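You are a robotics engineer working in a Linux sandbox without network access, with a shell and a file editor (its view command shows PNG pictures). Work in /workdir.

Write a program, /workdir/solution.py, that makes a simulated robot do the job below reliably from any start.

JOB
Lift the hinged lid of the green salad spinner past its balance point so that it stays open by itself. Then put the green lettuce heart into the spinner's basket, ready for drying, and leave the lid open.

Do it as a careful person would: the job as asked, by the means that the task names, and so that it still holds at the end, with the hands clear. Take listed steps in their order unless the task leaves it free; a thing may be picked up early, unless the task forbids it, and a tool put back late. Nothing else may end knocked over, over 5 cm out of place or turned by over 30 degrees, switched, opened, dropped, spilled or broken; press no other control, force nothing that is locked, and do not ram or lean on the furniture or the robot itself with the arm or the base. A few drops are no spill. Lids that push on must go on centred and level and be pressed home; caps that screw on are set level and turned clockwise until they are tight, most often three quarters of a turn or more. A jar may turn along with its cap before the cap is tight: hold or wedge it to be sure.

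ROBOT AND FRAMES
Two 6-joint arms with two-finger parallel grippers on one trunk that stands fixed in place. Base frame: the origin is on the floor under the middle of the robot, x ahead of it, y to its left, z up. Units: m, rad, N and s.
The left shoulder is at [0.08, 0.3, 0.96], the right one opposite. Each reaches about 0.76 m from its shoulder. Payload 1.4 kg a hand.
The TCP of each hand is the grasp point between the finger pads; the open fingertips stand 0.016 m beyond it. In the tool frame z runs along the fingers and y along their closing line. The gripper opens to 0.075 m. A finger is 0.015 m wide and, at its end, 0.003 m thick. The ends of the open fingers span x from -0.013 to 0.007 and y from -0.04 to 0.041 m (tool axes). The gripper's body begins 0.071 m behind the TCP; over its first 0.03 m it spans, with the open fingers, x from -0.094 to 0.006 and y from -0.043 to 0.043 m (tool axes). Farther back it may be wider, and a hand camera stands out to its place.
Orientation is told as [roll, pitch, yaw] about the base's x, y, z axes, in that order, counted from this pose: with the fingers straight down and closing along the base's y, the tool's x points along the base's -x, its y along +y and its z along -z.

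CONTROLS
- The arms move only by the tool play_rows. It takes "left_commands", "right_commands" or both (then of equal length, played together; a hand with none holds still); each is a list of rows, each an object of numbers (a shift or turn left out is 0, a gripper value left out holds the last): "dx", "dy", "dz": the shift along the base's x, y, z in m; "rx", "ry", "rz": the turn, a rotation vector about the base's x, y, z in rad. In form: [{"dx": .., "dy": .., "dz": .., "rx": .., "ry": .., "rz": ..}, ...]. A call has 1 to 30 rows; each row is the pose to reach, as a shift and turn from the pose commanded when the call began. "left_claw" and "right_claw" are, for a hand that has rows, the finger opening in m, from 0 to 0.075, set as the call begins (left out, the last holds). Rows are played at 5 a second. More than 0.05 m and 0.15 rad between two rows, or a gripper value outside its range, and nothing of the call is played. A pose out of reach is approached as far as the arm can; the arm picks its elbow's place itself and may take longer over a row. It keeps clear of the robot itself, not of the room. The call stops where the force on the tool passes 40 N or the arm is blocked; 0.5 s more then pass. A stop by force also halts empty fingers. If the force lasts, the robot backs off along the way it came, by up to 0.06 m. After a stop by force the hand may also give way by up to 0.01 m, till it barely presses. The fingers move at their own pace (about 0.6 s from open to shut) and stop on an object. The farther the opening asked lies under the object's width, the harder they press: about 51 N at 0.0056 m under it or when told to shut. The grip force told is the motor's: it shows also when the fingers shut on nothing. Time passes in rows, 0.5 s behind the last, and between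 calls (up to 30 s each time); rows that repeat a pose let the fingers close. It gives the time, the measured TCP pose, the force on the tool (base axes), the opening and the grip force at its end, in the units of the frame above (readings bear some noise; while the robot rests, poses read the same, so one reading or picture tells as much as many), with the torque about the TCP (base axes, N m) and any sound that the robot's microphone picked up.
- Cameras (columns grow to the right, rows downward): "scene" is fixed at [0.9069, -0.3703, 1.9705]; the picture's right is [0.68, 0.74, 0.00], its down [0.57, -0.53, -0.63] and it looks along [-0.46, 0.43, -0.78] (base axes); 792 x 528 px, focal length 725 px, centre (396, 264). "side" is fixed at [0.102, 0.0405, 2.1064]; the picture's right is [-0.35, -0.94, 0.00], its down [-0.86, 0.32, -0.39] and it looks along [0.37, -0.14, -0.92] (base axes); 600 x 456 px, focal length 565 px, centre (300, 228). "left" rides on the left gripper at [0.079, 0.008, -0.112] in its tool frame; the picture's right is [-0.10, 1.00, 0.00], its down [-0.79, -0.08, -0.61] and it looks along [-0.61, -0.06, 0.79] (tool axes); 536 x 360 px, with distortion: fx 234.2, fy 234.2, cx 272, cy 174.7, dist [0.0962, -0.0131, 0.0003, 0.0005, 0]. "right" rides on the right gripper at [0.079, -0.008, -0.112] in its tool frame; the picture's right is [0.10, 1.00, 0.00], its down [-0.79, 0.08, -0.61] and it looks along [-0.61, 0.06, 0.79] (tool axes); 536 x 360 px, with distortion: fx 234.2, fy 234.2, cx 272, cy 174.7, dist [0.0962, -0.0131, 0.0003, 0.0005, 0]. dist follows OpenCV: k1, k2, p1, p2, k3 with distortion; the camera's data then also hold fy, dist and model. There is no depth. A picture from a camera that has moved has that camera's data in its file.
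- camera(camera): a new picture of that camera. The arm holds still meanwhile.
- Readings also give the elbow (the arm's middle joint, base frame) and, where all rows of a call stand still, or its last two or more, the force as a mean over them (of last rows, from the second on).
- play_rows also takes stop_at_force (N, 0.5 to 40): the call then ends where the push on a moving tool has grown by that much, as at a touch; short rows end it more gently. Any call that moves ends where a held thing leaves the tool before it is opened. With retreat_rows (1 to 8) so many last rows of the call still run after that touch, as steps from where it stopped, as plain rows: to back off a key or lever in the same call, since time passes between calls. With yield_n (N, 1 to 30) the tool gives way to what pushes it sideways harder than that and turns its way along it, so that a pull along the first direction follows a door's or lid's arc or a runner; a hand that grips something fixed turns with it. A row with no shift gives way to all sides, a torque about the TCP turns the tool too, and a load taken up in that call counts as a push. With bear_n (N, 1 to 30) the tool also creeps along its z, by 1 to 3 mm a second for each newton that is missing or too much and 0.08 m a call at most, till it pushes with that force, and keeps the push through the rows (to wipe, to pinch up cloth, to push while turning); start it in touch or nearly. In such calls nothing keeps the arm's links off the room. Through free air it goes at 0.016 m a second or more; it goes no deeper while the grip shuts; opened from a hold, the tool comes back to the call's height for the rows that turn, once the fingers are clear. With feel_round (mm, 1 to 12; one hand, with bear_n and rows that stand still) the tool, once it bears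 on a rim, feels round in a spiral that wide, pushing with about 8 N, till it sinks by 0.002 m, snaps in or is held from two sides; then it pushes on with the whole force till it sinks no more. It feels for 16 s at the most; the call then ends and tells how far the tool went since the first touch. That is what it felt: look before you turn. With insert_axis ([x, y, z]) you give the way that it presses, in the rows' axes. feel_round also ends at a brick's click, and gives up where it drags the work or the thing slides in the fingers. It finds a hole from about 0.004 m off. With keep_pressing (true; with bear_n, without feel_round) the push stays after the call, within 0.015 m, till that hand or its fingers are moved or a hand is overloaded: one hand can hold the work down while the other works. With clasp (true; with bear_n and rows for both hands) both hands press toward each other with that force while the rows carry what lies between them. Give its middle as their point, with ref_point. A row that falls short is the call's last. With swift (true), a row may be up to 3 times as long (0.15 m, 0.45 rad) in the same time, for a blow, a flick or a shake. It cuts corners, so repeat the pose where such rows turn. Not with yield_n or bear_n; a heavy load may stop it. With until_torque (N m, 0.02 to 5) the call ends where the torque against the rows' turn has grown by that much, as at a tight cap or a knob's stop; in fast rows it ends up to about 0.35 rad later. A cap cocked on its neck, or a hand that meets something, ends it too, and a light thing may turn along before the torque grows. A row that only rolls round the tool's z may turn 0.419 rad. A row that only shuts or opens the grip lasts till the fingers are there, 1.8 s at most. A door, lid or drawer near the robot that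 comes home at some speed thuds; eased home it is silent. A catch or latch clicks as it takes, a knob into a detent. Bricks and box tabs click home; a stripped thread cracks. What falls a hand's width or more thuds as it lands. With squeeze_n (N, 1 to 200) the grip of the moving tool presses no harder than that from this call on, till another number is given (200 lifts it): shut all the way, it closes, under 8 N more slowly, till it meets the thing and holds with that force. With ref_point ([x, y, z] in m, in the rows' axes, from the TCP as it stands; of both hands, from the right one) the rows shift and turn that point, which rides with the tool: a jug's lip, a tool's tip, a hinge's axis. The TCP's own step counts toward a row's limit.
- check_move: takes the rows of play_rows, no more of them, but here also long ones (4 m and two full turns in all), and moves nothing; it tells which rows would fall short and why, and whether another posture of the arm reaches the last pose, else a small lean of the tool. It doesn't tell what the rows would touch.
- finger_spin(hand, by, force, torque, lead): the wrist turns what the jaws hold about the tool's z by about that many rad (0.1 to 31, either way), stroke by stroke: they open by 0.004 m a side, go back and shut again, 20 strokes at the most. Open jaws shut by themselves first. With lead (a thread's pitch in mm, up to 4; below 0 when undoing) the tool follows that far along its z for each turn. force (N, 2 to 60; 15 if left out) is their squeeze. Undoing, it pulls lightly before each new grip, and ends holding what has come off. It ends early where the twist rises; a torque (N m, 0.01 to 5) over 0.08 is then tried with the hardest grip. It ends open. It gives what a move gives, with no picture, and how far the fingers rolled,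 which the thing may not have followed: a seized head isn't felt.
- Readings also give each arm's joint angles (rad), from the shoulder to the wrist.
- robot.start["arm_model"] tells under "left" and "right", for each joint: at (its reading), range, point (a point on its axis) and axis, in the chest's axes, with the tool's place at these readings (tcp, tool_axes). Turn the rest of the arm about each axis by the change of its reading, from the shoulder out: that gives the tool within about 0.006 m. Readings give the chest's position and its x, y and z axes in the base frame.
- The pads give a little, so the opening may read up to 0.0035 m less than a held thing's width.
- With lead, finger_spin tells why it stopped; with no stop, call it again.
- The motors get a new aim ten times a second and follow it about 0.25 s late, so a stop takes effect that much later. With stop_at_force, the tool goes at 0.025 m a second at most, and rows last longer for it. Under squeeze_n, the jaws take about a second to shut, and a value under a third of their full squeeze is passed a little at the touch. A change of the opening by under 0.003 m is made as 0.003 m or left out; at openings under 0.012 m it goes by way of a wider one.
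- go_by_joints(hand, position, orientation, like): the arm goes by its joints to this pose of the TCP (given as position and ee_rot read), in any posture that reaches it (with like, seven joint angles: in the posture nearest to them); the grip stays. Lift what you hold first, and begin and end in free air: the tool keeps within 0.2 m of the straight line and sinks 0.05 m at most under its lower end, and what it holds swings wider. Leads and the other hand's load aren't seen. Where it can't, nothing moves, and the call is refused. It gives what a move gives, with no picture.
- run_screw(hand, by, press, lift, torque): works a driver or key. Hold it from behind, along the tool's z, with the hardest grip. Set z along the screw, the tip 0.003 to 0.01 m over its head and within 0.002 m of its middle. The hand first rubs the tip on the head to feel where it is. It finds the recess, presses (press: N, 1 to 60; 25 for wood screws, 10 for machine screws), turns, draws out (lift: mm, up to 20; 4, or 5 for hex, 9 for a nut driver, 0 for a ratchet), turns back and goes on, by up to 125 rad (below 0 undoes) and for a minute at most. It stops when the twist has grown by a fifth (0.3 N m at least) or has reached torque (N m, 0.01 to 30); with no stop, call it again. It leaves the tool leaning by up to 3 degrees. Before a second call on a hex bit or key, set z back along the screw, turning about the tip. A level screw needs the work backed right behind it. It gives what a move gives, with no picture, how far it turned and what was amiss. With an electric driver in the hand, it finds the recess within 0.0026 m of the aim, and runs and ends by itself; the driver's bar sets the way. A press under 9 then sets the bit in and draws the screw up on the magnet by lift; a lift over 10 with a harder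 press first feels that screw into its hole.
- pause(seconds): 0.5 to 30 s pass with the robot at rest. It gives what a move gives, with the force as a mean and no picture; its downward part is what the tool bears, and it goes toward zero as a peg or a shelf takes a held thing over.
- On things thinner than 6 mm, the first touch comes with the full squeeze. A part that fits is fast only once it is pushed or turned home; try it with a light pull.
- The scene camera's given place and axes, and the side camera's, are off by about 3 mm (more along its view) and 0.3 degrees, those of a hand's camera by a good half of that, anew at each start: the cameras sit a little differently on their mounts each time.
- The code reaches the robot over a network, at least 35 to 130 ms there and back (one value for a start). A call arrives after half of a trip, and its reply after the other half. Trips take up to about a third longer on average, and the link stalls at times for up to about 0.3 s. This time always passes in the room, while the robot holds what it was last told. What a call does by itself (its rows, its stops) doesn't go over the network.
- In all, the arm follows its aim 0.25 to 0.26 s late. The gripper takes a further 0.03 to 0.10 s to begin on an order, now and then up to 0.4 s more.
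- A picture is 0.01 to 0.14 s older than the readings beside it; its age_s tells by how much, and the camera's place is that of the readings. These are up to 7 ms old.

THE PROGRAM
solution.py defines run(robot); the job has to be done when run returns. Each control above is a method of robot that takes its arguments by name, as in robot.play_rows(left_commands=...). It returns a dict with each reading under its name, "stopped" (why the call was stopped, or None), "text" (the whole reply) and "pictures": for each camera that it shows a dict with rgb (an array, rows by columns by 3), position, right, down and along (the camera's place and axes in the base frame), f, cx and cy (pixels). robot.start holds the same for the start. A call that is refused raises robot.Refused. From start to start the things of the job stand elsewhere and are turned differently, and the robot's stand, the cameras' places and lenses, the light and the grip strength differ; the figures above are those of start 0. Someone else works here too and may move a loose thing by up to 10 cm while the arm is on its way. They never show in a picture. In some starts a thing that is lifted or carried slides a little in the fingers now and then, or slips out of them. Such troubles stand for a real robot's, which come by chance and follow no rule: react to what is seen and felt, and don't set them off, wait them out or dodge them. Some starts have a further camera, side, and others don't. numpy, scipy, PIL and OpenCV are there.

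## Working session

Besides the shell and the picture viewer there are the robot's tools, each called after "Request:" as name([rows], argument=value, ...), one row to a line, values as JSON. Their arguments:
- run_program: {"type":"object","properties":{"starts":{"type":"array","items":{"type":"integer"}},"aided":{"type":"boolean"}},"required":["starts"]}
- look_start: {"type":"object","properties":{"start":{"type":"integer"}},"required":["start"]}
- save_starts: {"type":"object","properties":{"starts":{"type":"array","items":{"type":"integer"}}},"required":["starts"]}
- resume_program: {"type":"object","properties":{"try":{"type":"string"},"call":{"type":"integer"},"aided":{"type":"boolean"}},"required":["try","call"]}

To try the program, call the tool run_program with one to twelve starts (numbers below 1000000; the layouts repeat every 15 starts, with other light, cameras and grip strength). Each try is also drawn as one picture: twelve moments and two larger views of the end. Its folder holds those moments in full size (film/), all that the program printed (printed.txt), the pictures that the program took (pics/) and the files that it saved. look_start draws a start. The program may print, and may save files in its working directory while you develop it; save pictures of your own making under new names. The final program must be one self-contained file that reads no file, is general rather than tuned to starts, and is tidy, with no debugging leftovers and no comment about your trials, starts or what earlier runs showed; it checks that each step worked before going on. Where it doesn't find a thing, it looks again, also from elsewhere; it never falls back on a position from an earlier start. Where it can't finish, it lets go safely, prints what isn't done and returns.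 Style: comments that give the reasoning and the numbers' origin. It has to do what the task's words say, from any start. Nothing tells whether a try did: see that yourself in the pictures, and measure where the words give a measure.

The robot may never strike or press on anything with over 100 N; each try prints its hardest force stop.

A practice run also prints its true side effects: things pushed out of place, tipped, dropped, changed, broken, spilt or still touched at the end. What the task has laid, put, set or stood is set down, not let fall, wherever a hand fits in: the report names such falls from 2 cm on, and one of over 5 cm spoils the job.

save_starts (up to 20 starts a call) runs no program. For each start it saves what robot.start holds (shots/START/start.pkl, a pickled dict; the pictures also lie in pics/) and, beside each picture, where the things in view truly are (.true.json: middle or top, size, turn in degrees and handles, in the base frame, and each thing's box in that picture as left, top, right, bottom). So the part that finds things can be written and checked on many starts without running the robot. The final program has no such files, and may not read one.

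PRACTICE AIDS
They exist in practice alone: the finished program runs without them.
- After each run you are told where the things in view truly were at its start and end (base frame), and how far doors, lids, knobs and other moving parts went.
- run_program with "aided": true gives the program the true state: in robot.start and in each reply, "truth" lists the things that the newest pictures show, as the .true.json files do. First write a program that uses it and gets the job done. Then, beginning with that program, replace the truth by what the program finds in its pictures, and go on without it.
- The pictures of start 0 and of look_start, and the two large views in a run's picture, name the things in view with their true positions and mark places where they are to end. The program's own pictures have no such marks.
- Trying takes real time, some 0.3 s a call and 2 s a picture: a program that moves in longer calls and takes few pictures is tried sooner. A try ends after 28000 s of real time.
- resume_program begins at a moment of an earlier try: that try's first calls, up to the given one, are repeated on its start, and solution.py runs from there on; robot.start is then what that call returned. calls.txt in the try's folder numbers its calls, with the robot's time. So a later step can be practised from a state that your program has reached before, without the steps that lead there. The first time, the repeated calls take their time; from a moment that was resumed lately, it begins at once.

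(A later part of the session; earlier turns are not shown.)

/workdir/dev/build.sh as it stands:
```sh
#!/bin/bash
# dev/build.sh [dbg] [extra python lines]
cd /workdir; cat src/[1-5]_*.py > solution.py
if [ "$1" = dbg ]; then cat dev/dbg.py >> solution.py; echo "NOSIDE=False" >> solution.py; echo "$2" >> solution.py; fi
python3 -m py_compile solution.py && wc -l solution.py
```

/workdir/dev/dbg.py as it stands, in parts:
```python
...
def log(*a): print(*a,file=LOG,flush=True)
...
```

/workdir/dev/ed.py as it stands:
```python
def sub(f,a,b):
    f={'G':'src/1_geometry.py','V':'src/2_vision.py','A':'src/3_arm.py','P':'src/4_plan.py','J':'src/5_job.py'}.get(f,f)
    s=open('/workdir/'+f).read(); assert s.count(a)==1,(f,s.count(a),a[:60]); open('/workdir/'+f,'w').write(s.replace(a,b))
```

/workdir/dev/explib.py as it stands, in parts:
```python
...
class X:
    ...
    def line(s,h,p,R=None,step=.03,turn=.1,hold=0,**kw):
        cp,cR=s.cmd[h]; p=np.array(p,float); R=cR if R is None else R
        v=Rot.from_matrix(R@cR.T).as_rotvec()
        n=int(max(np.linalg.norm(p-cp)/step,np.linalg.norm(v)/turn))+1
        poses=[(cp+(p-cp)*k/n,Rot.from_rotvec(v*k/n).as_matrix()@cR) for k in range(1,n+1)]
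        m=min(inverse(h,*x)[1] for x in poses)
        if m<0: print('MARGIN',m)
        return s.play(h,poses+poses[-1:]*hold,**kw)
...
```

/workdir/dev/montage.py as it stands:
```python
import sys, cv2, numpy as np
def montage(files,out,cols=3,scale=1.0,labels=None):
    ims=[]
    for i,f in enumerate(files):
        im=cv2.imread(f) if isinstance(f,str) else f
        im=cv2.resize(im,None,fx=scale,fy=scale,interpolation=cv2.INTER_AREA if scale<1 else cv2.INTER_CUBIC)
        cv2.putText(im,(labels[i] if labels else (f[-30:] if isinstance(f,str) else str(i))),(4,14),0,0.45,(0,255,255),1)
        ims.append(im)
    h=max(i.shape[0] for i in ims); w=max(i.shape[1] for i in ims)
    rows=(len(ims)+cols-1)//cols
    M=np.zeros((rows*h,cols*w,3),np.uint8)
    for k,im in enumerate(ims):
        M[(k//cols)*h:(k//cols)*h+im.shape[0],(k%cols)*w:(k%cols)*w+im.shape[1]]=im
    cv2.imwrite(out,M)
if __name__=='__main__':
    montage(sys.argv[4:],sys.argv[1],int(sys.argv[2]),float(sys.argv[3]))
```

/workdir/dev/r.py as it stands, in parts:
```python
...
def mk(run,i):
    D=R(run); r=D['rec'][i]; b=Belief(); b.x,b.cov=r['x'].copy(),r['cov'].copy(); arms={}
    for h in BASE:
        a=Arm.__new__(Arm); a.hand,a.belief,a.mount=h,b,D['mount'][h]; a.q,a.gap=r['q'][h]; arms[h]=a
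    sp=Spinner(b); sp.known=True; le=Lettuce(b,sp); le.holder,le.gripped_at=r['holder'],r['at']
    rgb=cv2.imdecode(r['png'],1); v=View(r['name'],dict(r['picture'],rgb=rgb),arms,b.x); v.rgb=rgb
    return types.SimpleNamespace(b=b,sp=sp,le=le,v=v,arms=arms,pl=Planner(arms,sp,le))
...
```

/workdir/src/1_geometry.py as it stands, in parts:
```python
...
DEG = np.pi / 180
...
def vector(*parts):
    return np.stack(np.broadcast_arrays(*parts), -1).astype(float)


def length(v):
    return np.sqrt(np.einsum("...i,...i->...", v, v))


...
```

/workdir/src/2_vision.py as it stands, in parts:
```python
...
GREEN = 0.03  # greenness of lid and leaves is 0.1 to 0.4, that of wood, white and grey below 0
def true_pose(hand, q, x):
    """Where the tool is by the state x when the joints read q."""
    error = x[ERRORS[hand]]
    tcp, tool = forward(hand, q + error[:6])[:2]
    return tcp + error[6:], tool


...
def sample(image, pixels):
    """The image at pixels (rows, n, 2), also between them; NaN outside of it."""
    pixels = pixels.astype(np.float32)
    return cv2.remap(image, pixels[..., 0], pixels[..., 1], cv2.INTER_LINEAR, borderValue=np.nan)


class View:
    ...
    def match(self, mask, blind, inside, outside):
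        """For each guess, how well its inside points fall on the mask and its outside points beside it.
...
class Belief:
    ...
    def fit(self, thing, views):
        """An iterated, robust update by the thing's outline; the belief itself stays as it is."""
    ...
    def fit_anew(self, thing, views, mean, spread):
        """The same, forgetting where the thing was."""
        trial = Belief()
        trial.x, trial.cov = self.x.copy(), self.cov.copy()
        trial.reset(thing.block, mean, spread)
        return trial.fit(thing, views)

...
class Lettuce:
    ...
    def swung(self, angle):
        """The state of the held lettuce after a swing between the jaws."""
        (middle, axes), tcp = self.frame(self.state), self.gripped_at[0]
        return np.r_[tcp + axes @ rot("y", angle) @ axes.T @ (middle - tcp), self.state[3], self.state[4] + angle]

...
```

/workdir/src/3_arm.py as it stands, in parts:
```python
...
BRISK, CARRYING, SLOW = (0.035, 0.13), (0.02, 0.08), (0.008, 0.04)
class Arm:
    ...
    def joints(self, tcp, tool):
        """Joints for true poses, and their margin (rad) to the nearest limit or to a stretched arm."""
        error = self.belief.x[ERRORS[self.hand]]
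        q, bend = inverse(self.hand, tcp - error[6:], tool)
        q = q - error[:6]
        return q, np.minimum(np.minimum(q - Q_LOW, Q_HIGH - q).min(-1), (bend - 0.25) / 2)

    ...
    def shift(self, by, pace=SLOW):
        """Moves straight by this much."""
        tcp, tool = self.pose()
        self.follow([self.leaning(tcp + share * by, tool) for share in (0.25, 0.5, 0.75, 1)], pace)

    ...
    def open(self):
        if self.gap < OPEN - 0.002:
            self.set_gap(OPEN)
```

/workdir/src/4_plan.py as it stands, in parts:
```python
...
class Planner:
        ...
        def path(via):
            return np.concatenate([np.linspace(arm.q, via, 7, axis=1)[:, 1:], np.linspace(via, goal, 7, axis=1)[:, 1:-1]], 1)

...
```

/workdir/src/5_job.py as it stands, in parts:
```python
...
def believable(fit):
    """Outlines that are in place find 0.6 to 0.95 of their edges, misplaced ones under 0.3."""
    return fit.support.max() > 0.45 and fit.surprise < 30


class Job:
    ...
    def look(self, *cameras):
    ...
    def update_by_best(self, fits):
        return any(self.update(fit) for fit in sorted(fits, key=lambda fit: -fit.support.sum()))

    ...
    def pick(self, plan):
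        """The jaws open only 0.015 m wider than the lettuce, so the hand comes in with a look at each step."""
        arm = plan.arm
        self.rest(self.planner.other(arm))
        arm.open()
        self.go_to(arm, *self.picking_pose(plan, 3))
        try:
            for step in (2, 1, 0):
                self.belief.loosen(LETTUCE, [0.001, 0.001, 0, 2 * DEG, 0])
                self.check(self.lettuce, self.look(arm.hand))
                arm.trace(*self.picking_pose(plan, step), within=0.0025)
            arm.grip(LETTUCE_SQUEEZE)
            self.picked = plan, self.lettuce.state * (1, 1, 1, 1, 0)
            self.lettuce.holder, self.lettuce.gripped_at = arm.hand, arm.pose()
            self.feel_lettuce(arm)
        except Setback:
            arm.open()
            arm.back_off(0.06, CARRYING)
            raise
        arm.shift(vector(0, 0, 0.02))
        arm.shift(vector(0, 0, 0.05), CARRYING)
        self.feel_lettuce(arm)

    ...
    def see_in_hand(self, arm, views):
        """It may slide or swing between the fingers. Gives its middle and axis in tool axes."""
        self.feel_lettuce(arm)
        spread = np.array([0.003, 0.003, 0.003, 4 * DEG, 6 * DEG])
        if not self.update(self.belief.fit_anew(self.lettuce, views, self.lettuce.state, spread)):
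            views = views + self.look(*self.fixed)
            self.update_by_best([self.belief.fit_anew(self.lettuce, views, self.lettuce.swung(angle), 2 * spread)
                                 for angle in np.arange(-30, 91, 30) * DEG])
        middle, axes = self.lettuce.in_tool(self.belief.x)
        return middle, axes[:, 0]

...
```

View /workdir/runs/012_start12/film.png

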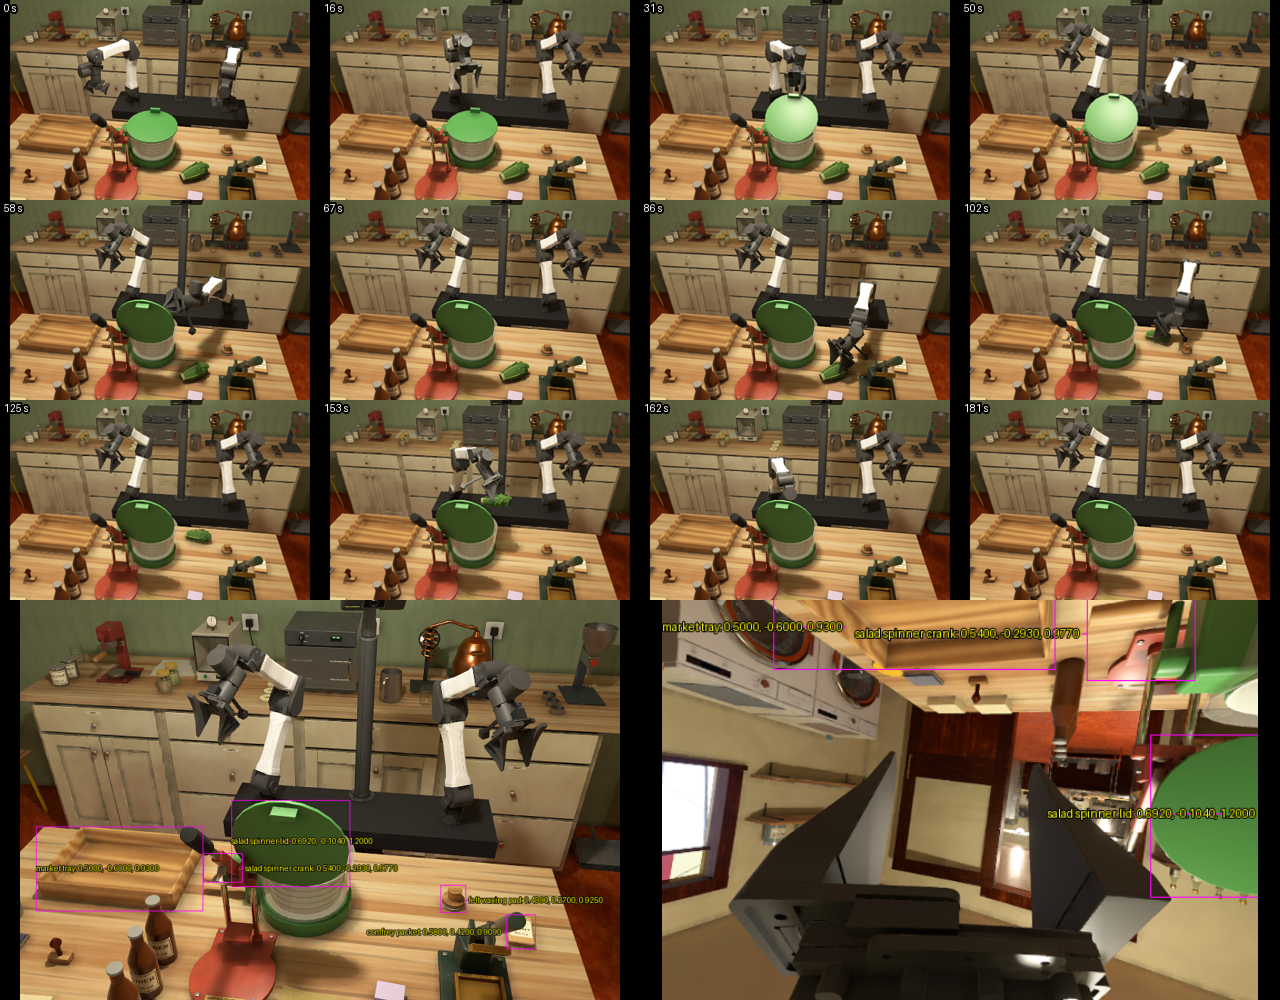

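```bash
cd /workdir; python3 dev/montage.py view/m.png 3 1 runs/012_start11/fits/{022,029}*right.jpg runs/012_start12/fits/{018*left,036*right}.jpg runs/012_start4/fits/{019,023}*left.jpg runs/012_start6/fits/{019,021,023}*right.jpg; sed -n '/^pick/,/^look_into/p' runs/012_start6/log.txt | cut -c1-165
```

```text
pick ['']
    play l 11 t 81.8 at [0.276 0.393 1.182] err [ 6.5 -3.1  0.9] 1.0deg gap 0.0749 F [1.4, 2.0, 4.4]  
    play r 25 t 88.0 at [0.479 0.02  1.03 ] err [-3.7 -2.8 11.1] 0.6deg gap 0.0749 F [0.9, -0.2, 3.6]  
  fit 17 lettuce [('right', 20)] sup [0.64] sur 4 [525.6  93.3 931.3  68.4  -1.4] d [ 0.6 -0.1  0.9  4.8 -1.5]  hand [-1.2 -2.5 -6. ] off [-0.1 -0.3  0.4  3.4  0.2 -
    play r 9 t 90.5 at [0.506 0.051 0.97 ] err [ 1.1  1.5 -6.6] 0.4deg gap 0.0749 F [-8.2, -6.8, -2.7]  
    play r 1 t 91.3 at [0.505 0.049 0.97 ] err [-0.3  0.  -6.2] 0.8deg gap 0.0749 F [4.8, 1.7, 1.8]  
    play r 1 t 92.2 at [0.504 0.05  0.971] err [-0.9  1.  -5. ] 0.8deg gap 0.0749 F [3.9, 2.0, -0.2]  
    play r 1 t 93.0 at [0.505 0.049 0.972] err [-0.2  0.  -4.2] 0.6deg gap 0.0749 F [-1.6, -1.6, -2.7]  
  fit 18 lettuce [('right', 21)] sup [0.6] sur 1 [526.9  92.8 931.5  68.7  -1.7] d [ 1.3 -0.6  0.2  0.3 -0.2]  hand [-0.2  0.6 -1.5] off [-0.1 -0.1  0.4  3.1 -0.1  0
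    play r 4 t 94.5 at [0.517 0.065 0.968] err [ 2.  -0.5 15.3] 2.1deg gap 0.0749 F [-6.5, -4.6, -2.2]  
    play r 2 t 95.5 at [0.515 0.066 0.958] err [0.8 0.4 5.3] 0.9deg gap 0.0749 F [1.2, 1.1, 1.4]  
    play r 1 t 96.2 at [0.513 0.065 0.951] err [-1.1 -0.3 -2.2] 0.3deg gap 0.0749 F [-8.0, -7.1, -1.8]  
  fit 19 lettuce [('right', 22)] sup [0.65] sur 1 [526.5  94.  931.3  69.7  -1.9] d [-0.3  1.3 -0.1  1.  -0.3]  hand [-0.2 -0.9  0.5] off [-0.1 -0.2  0.4  3.3 -0.  -
    play r 4 t 97.8 at [0.52  0.08  0.931] err [-1.3 -0.4 -2.2] 0.5deg gap 0.0749 F [-11.9, -8.0, -3.6]  
    play r 1 t 98.5 at [0.522 0.081 0.933] err [ 0.4  0.9 -0.5] 0.4deg gap 0.0749 F [-6.8, -5.9, -2.5]  
    play r 10 t 101.7 at [0.522 0.081 0.929] err [ 0.2  0.3 -3.8] 0.1deg gap 0.0632 F [-1.0, -1.8, 0.6]  
    play r 3 t 102.9 at [0.518 0.077 0.93 ] err [ -3.3  -3.6 -19.5] 2.9deg gap 0.0632 F [-2.1, -1.6, -3.0]  
    play r 3 t 104.1 at [0.521 0.077 0.992] err [ 2.1 -0.2 12.5] 1.0deg gap 0.0632 F [-9.8, -6.9, -5.1]  
lay_in_basket []
  fit 20 lettuce [('right', 23)] sup [0.69] sur 0 [525.7  95.2 931.6  67.8  -1. ] d [-0.9  1.2  0.3 -1.9  1. ]  hand [-0.  0. -0.] off [-0.1 -0.2  0.4  3.3 -0.  -0.1
   plan_placing right cost 1.2 [ 0.522  0.133  1.523  0.031 -0.011  0.001  0.015  0.577] 0.8s
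      held [-13.   1.   6.] [-0.8  -0.03  0.59] margin 0.10 room 14 let 8 sink 12
    play r 42 t 115.3 at [ 0.628 -0.179  1.131] err [ 0.7  1.3 -8.3] 1.7deg gap 0.0619 F [2.2, 1.4, 0.6]  
  fit 21 lettuce [('right', 24)] sup [0.65] sur 1 [525.6  95.1 929.4  67.8   2. ] d [-0.  -0.2 -2.2  0.   2.9]  hand [ 0. -0.  0.] off [-0.1 -0.2  0.4  3.3 -0.  -0.1
  fit 22 salad s [('right', 24)] sup [0.78] sur 2 [ 602.2 -151.    -2.4   98.7] d [ 0.1  0.6 -0.2  0.1]  hand [-1.2  0.9  3. ] off [-0.  -0.1  0.4  2.6  0.4  0.9]
   plan_placing right cost 1.3 [ 0.54   0.16   1.531  0.032 -0.01   0.001  0.015  0.591] 0.3s
      held [-12.   1.   8.] [-0.77 -0.03  0.64] margin 0.10 room 14 let 9 sink 13
    play r 11 t 118.7 at [ 0.625 -0.182  1.066] err [-3.3 -2.8 14.5] 2.3deg gap 0.0619 F [-8.1, -2.4, -6.1]  
    play r 2 t 119.7 at [ 0.628 -0.18   1.053] err [-0.6 -1.2  1.4] 0.6deg gap 0.0619 F [-2.0, -0.7, -2.0]  
  fit 23 lettuce [('right', 25)] sup [0.44] sur 0 [526.3  95.  928.2  68.8   0.7] d [ 0.6 -0.1 -1.2  1.  -1.3]  hand [ 0.  0. -0.] off [-0.  -0.1  0.4  2.6  0.4  0.9
  fit 24 lettuce [('right', 25), ('scene', 26), ('side', 27)] sup [0.44 0.13 0.  ] sur 5 [533.5  97.5 936.1  63.4 -11. ] d [ 8.7  4.5 -0.3 -4.5 17. ]  hand [ 0.  -0.
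  fit 25 lettuce [('right', 25), ('scene', 26), ('side', 27)] sup [0.49 0.2  0.  ] sur 0 [527.1  96.  928.7  69.8   2.1] d [ 1.5  1.  -0.7  2.   0.2]  hand [ 0.1 -0.
  fit 26 lettuce [('right', 25), ('scene', 26), ('side', 27)] sup [0.46 0.27 0.  ] sur 1 [525.1  95.8 921.5  66.5  43.9] d [-0.   2.2 -0.7 -1.4 11.9]  hand [ 0.2 -0.
  fit 27 lettuce [('right', 25), ('scene', 26), ('side', 27)] sup [0.46 0.13 0.  ] sur 4 [524.3  96.1 923.5  64.8  49.7] d [  1.2   7.    6.8  -3.  -12.3]  hand [-0.
  fit 28 lettuce [('right', 25), ('scene', 26), ('side', 27)] sup [0.26 0.   0.  ] sur 0 [517.6  83.7 914.8  69.3  87.6] d [-3.   1.1  0.3  1.4 -4.3]  hand [0. 0. 0.
  fit 29 salad s [('right', 25)] sup [0.61] sur 3 [ 602.  -151.1   -2.6   98.9] d [-0.4  0.4 -0.2  0.2]  hand [ 2.1 -0.3 -0.2] off [-0.  -0.2  0.4  2.3  0.9  0.4]
   plan_placing right cost 5.5 [ 0.608  0.255  1.29   0.028 -0.008  0.001  0.017  0.633] 0.3s
      held [-7.  2. 15.] [-0.15  0.    0.99] margin 0.12 room 16 let 10 sink 28
    play r 10 t 123.3 at [ 0.628 -0.172  1.024] err [ 1.6 -0.6  0.6] 0.6deg gap 0.0619 F [-13.4, -2.7, -7.8]  
let_go_of_lettuce ['right']
    play r 4 t 125.1 at [ 0.628 -0.172  1.024] err [-0.2 -0.3  0.3] 0.2deg gap 0.0681 F [1.8, 0.5, 0.7]  
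    play r 4 t 126.7 at [ 0.629 -0.172  1.028] err [ 1.  -0.1  4.4] 0.7deg gap 0.0749 F [-5.4, -1.2, -2.5]  
    play r 19 t 131.1 at [ 0.624 -0.174  1.156] err [ 5.6  4.2 -5.3] 0.4deg gap 0.0749 F [9.4, 2.5, 4.7]  
look_into_basket []
```

View /workdir/view/m.png

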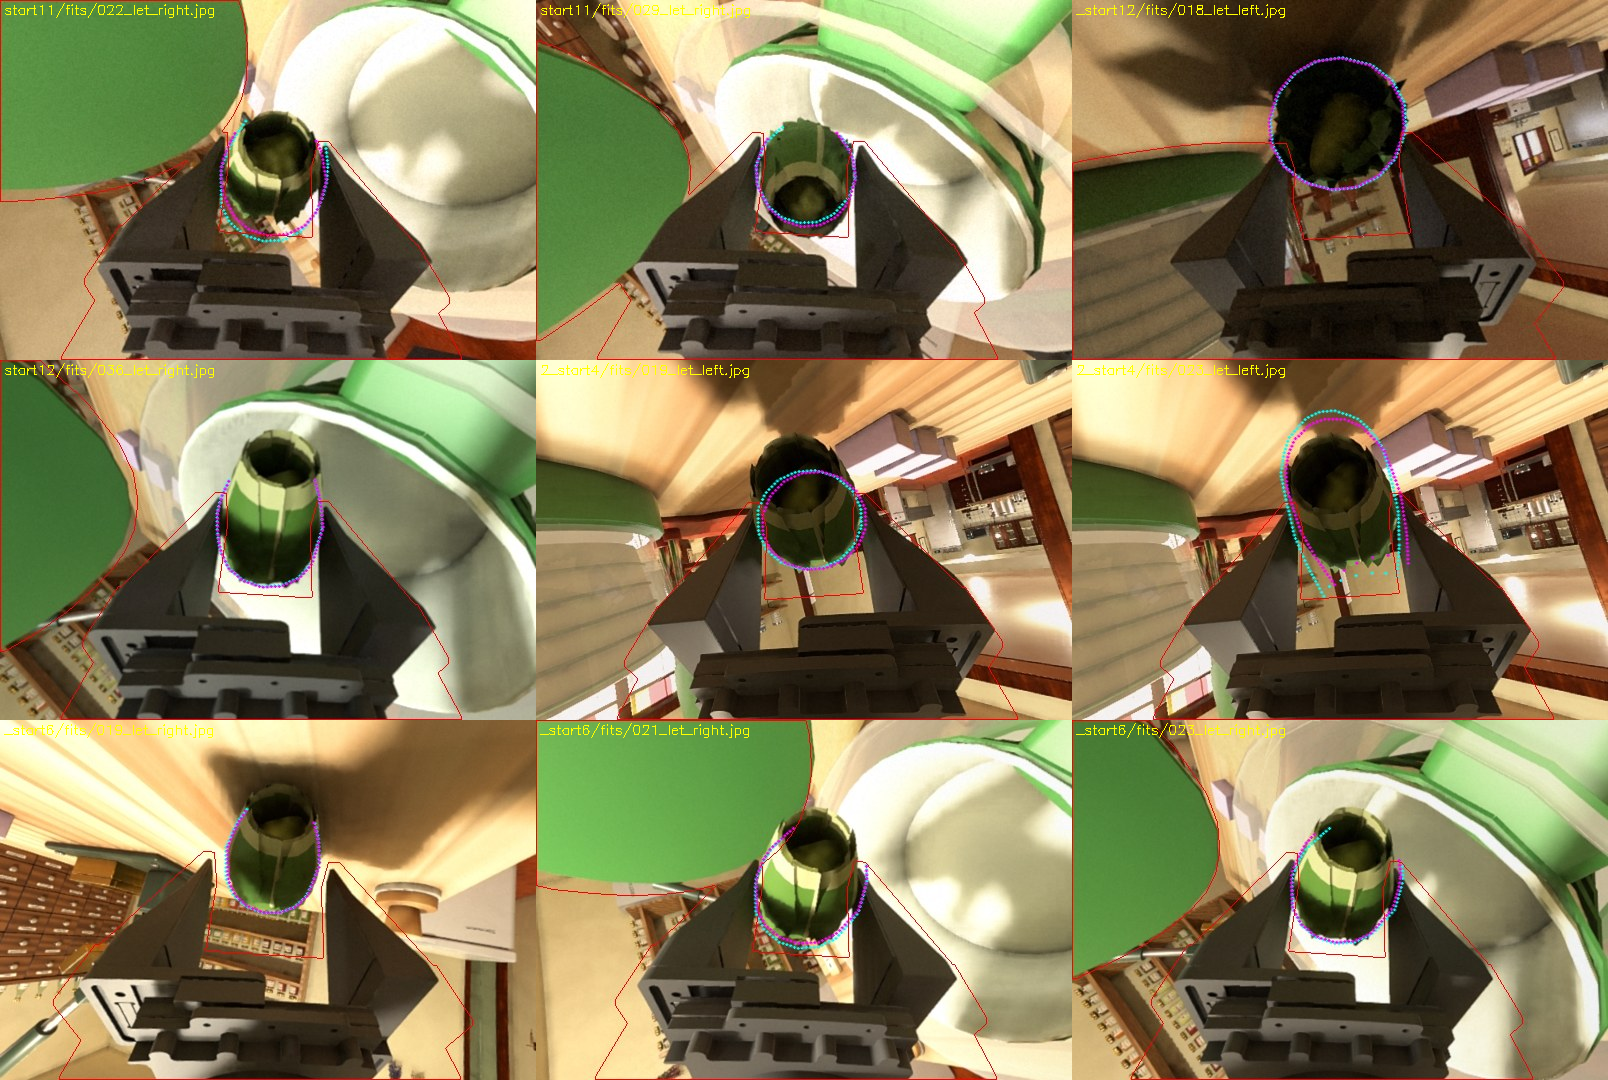

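```bash
cd /workdir; cat > dev/d5.py <<'EOF'
from r import *
import re
rng=np.random.default_rng(0); rows=[]
for d in sorted(glob.glob('/workdir/runs/012_*'))+sorted(glob.glob('/workdir/runs/009_*')):
    run=d.split('/')[-1]; seen=set(); step=''
    for l in open(d+'/log.txt'):
        if l[0]!=' ': step=l.split()[0]
        m=re.match(r"  fit \d+ lettuce \[\('(left|right)', (\d+)\)\]",l)
        if m and step in('pick','lay_in_basket','lay_on_table') and m[2] not in seen:
            seen.add(m[2]); M=mk(run,int(m[2])); b=M.b
            if step=='pick':
                f=b.fit(M.le,[M.v]); bad=[]
                for k in range(3):
                    x=b.x.copy(); a=rng.uniform(0,6.28); dd=(0.02,0.04,0.08)[k]; b.x[4:6]+=dd*np.array([np.cos(a),np.sin(a)]); g=b.fit(M.le,[M.v]); b.x=x
                    rel=length((g.x[4:7]-true_pose(M.v.name,M.v.joints[M.v.name],g.x)[0])-(f.x[4:7]-true_pose(M.v.name,M.v.joints[M.v.name],f.x)[0]))
                    if believable(g) and rel>0.008: bad.append('%d:%.2f/%.0f e%.0f'%(dd*1e3,g.support[0],g.surprise,rel*1e3))
                rows.append((0,f.support[0])); print(run[2:],m[2],'pick %.2f'%f.support[0],bad) if bad or f.support[0]<.55 else 0
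            else:
                sp=np.array([0.003,0.003,0.003,4*DEG,6*DEG]); fs=[b.fit_anew(M.le,[M.v],M.le.swung(a*DEG),sp*1.5) for a in (0,-35,35,70,100)]
                rows.append((1,fs[0].support[0])); print(run[2:],m[2],'held',' '.join('%.2f(%.0f)'%(f.support[0],(f.x[8]-b.x[8])/DEG) for f in fs))
rows=np.array(rows); print('mean pick',rows[rows[:,0]==0,1].mean(),'held',rows[rows[:,0]==1,1].mean())
EOF
cd dev; python3 d5.py > /tmp/a; cd ..; python3 - <<'EOF'
import sys; sys.path.insert(0,'dev')
from ed import sub
sub('V','''        self.green_over_red = green - red
''','')
sub('V','''        self.brightness, self.whiteness = np.log(green + 20), np.log(blue + 20)
''','''        self.brightness = np.log(green + 20)
        # What falls outward across each kind of edge. Leaves, lit or black with shade, lie near -65.
        self.levels = {"paint": green - red, "leaf": green - red - 20 * self.brightness,
                       "white": np.log(blue + 20), "shade": self.brightness}
''')
sub('V','''        level = sample({"green": self.green_over_red, "white": self.whiteness, "shade": self.brightness}[kind], line)
''','''        level = sample(self.levels[kind], line)
''')
sub('V','''        if kind == "green":    # from green to anything else; a shaded edge shows its colour only farther in
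            deeper = sample(self.green, line[:, :-10] - tolerance * normals[:, None])
            good = (np.fmax(inside, deeper) > GREEN) & (outside < GREEN) & (drop > 4)
''','''        if kind in ("paint", "leaf"):  # from green to anything else; a shaded edge shows its colour farther in
            good = np.fmax(inside, sample(self.green, line[:, :-10] - tolerance * normals[:, None])) > GREEN
            if kind == "leaf":
                good |= (level[:, :-10] > -78) & (drop > 10)
            good &= (outside < GREEN) & (drop > 4)
''')
sub('V','''        elif kind == "white":  # from''','''        elif kind == "white":          # from''')
sub('V','''        else:                  # between two''','''        else:                          # between two''')
sub('V','contours.append(("green", mix, normals))','contours.append(("paint", mix, normals))')
sub('V','return [("green", mix[sides], normals[sides]), ("green", np','return [("leaf", mix[sides], normals[sides]), ("leaf", np')
EOF
cd dev; python3 d5.py > /tmp/b; grep -v held /tmp/a; tail -1 /tmp/a; echo; cat /tmp/b
```

```text
2_start0 20 pick 0.53 []
2_start1 20 pick 0.76 ['20:0.53/12 e15']
2_start1 27 pick 0.89 ['20:0.70/6 e15']
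2_start11 23 pick 0.73 ['20:0.85/5 e10']
2_start12 21 pick 0.38 []
2_start12 30 pick 0.89 ['40:0.68/5 e30']
2_start12 32 pick 0.89 ['20:0.59/1 e18']
2_start4 19 pick 0.75 ['20:0.65/2 e21']
2_start4 20 pick 0.81 ['20:0.49/3 e21']
2_start4 21 pick 0.65 ['20:0.50/1 e18']
2_start6 20 pick 0.64 ['20:0.64/6 e15']
2_start6 21 pick 0.60 ['20:0.72/3 e20']
9_start0 19 pick 0.71 ['20:0.47/4 e15']
9_start0 20 pick 0.46 []
9_start5 23 pick 0.78 ['20:0.59/9 e21']
9_start5 24 pick 0.80 ['40:0.46/1 e41']
mean pick 0.7238334887604423 held 0.5383305207496668

2_start0 22 held 0.55(-0) 0.08(-30) 0.15(33) 0.13(71) 0.18(101)
2_start0 23 held 0.75(5) 0.00(-35) 0.51(21) 0.41(67) 0.30(100)
2_start0 24 held 0.75(0) 0.30(-21) 0.32(32) 0.38(70) 0.46(91)
2_start1 20 pick 0.95 ['20:0.63/11 e16']
2_start1 23 held 0.73(3) 0.69(-15) 0.46(30) 0.32(76) 0.34(94)
2_start1 27 pick 0.89 ['20:0.68/5 e15']
2_start1 30 held 0.78(1) 0.25(-37) 0.18(39) 0.30(61) 0.10(98)
2_start1 31 held 0.87(1) 0.18(-34) 0.09(35) 0.28(70) 0.11(101)
2_start1 32 held 0.70(-2) 0.35(-37) 0.69(44) 0.52(56) 0.26(94)
2_start11 26 held 0.71(0) 0.08(-36) 0.28(39) 0.20(70) 0.18(97)
2_start11 27 held 0.62(12) 0.27(-30) 0.69(36) 0.14(72) 0.12(96)
2_start11 30 held 0.60(-2) 0.22(-38) 0.66(20) 0.16(81) 0.29(87)
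2_start12 24 held 0.61(0) 0.28(-44) 0.18(44) 0.14(70) 0.09(101)
2_start12 30 pick 0.92 ['20:0.89/7 e10', '40:0.70/5 e22']
2_start12 32 pick 0.84 ['20:0.63/1 e18']
2_start12 33 held 0.77(3) 0.37(-38) 0.43(49) 0.47(57) 0.18(101)
2_start12 34 held 0.85(0) 0.19(-38) 0.48(48) 0.55(64) 0.12(101)
2_start12 35 held 0.57(0) 0.40(-38) 0.44(45) 0.56(56) 0.18(97)
2_start4 19 pick 0.72 ['20:0.67/2 e22']
2_start4 20 pick 0.74 ['20:0.47/4 e21']
2_start4 21 pick 0.68 ['20:0.57/1 e19']
2_start4 22 held 0.53(-6) 0.21(-31) 0.35(33) 0.14(62) 0.09(102)
2_start4 25 held 0.63(1) 0.18(-37) 0.53(38) 0.40(54) 0.10(103)
2_start4 26 held 0.54(1) 0.44(-40) 0.71(38) 0.70(55) 0.16(106)
2_start6 20 pick 0.61 ['20:0.64/6 e15']
2_start6 21 pick 0.62 ['20:0.70/3 e21']
2_start6 23 held 0.76(-1) 0.20(-32) 0.26(32) 0.16(71) 0.15(105)
2_start6 24 held 0.85(3) 0.24(-39) 0.56(39) 0.37(54) 0.16(109)
2_start6 25 held 0.75(1) 0.31(-34) 0.66(37) 0.23(75) 0.27(90)
9_start0 19 pick 0.75 ['20:0.81/9 e13']
9_start0 22 held 0.22(-7) 0.07(-35) 0.51(51) 0.69(66) 0.35(96)
9_start0 29 held 0.35(-4) 0.15(-34) 0.28(39) 0.49(79) 0.46(84)
9_start3 26 held 0.71(11) 0.21(-34) 0.56(43) 0.09(71) 0.14(109)
9_start3 27 held 0.00(0) 0.00(-35) 0.00(35) 0.08(75) 0.00(100)
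9_start3 28 held 0.85(5) 0.17(-38) 0.86(35) 0.22(72) 0.33(101)
9_start5 23 pick 0.82 ['20:0.57/10 e21']
9_start5 26 held 0.61(1) 0.11(-26) 0.17(35) 0.16(84) 0.15(101)
9_start5 27 held 0.68(5) 0.03(-35) 0.36(31) 0.14(76) 0.15(98)
9_start5 28 held 0.61(1) 0.13(-36) 0.33(40) 0.13(75) 0.22(102)
mean pick 0.7460921113435686 held 0.6411879179785107
```

```bash
cd /workdir; python3 - <<'EOF'
import sys; sys.path.insert(0,'dev')
from ed import sub
sub('J','''            views = views + self.look(*self.fixed)
            self.update_by_best([self.belief.fit_anew(self.lettuce, views, self.lettuce.swung(angle), 2 * spread)
                                 for angle in np.arange(-30, 91, 30) * DEG])
''','''            self.update_by_best([self.belief.fit_anew(self.lettuce, views, self.lettuce.swung(angle), 2 * spread)
                                 for angle in np.arange(-70, 71, 35) * DEG])
''')
sub('J','''        arm.shift(vector(0, 0, 0.02))
        arm.shift(vector(0, 0, 0.05), CARRYING)
''','''        arm.shift(vector(0, 0, 0.07))
''')
EOF
dev/build.sh dbg "ATTEMPTS=6"
```

```text
1516 solution.py
```

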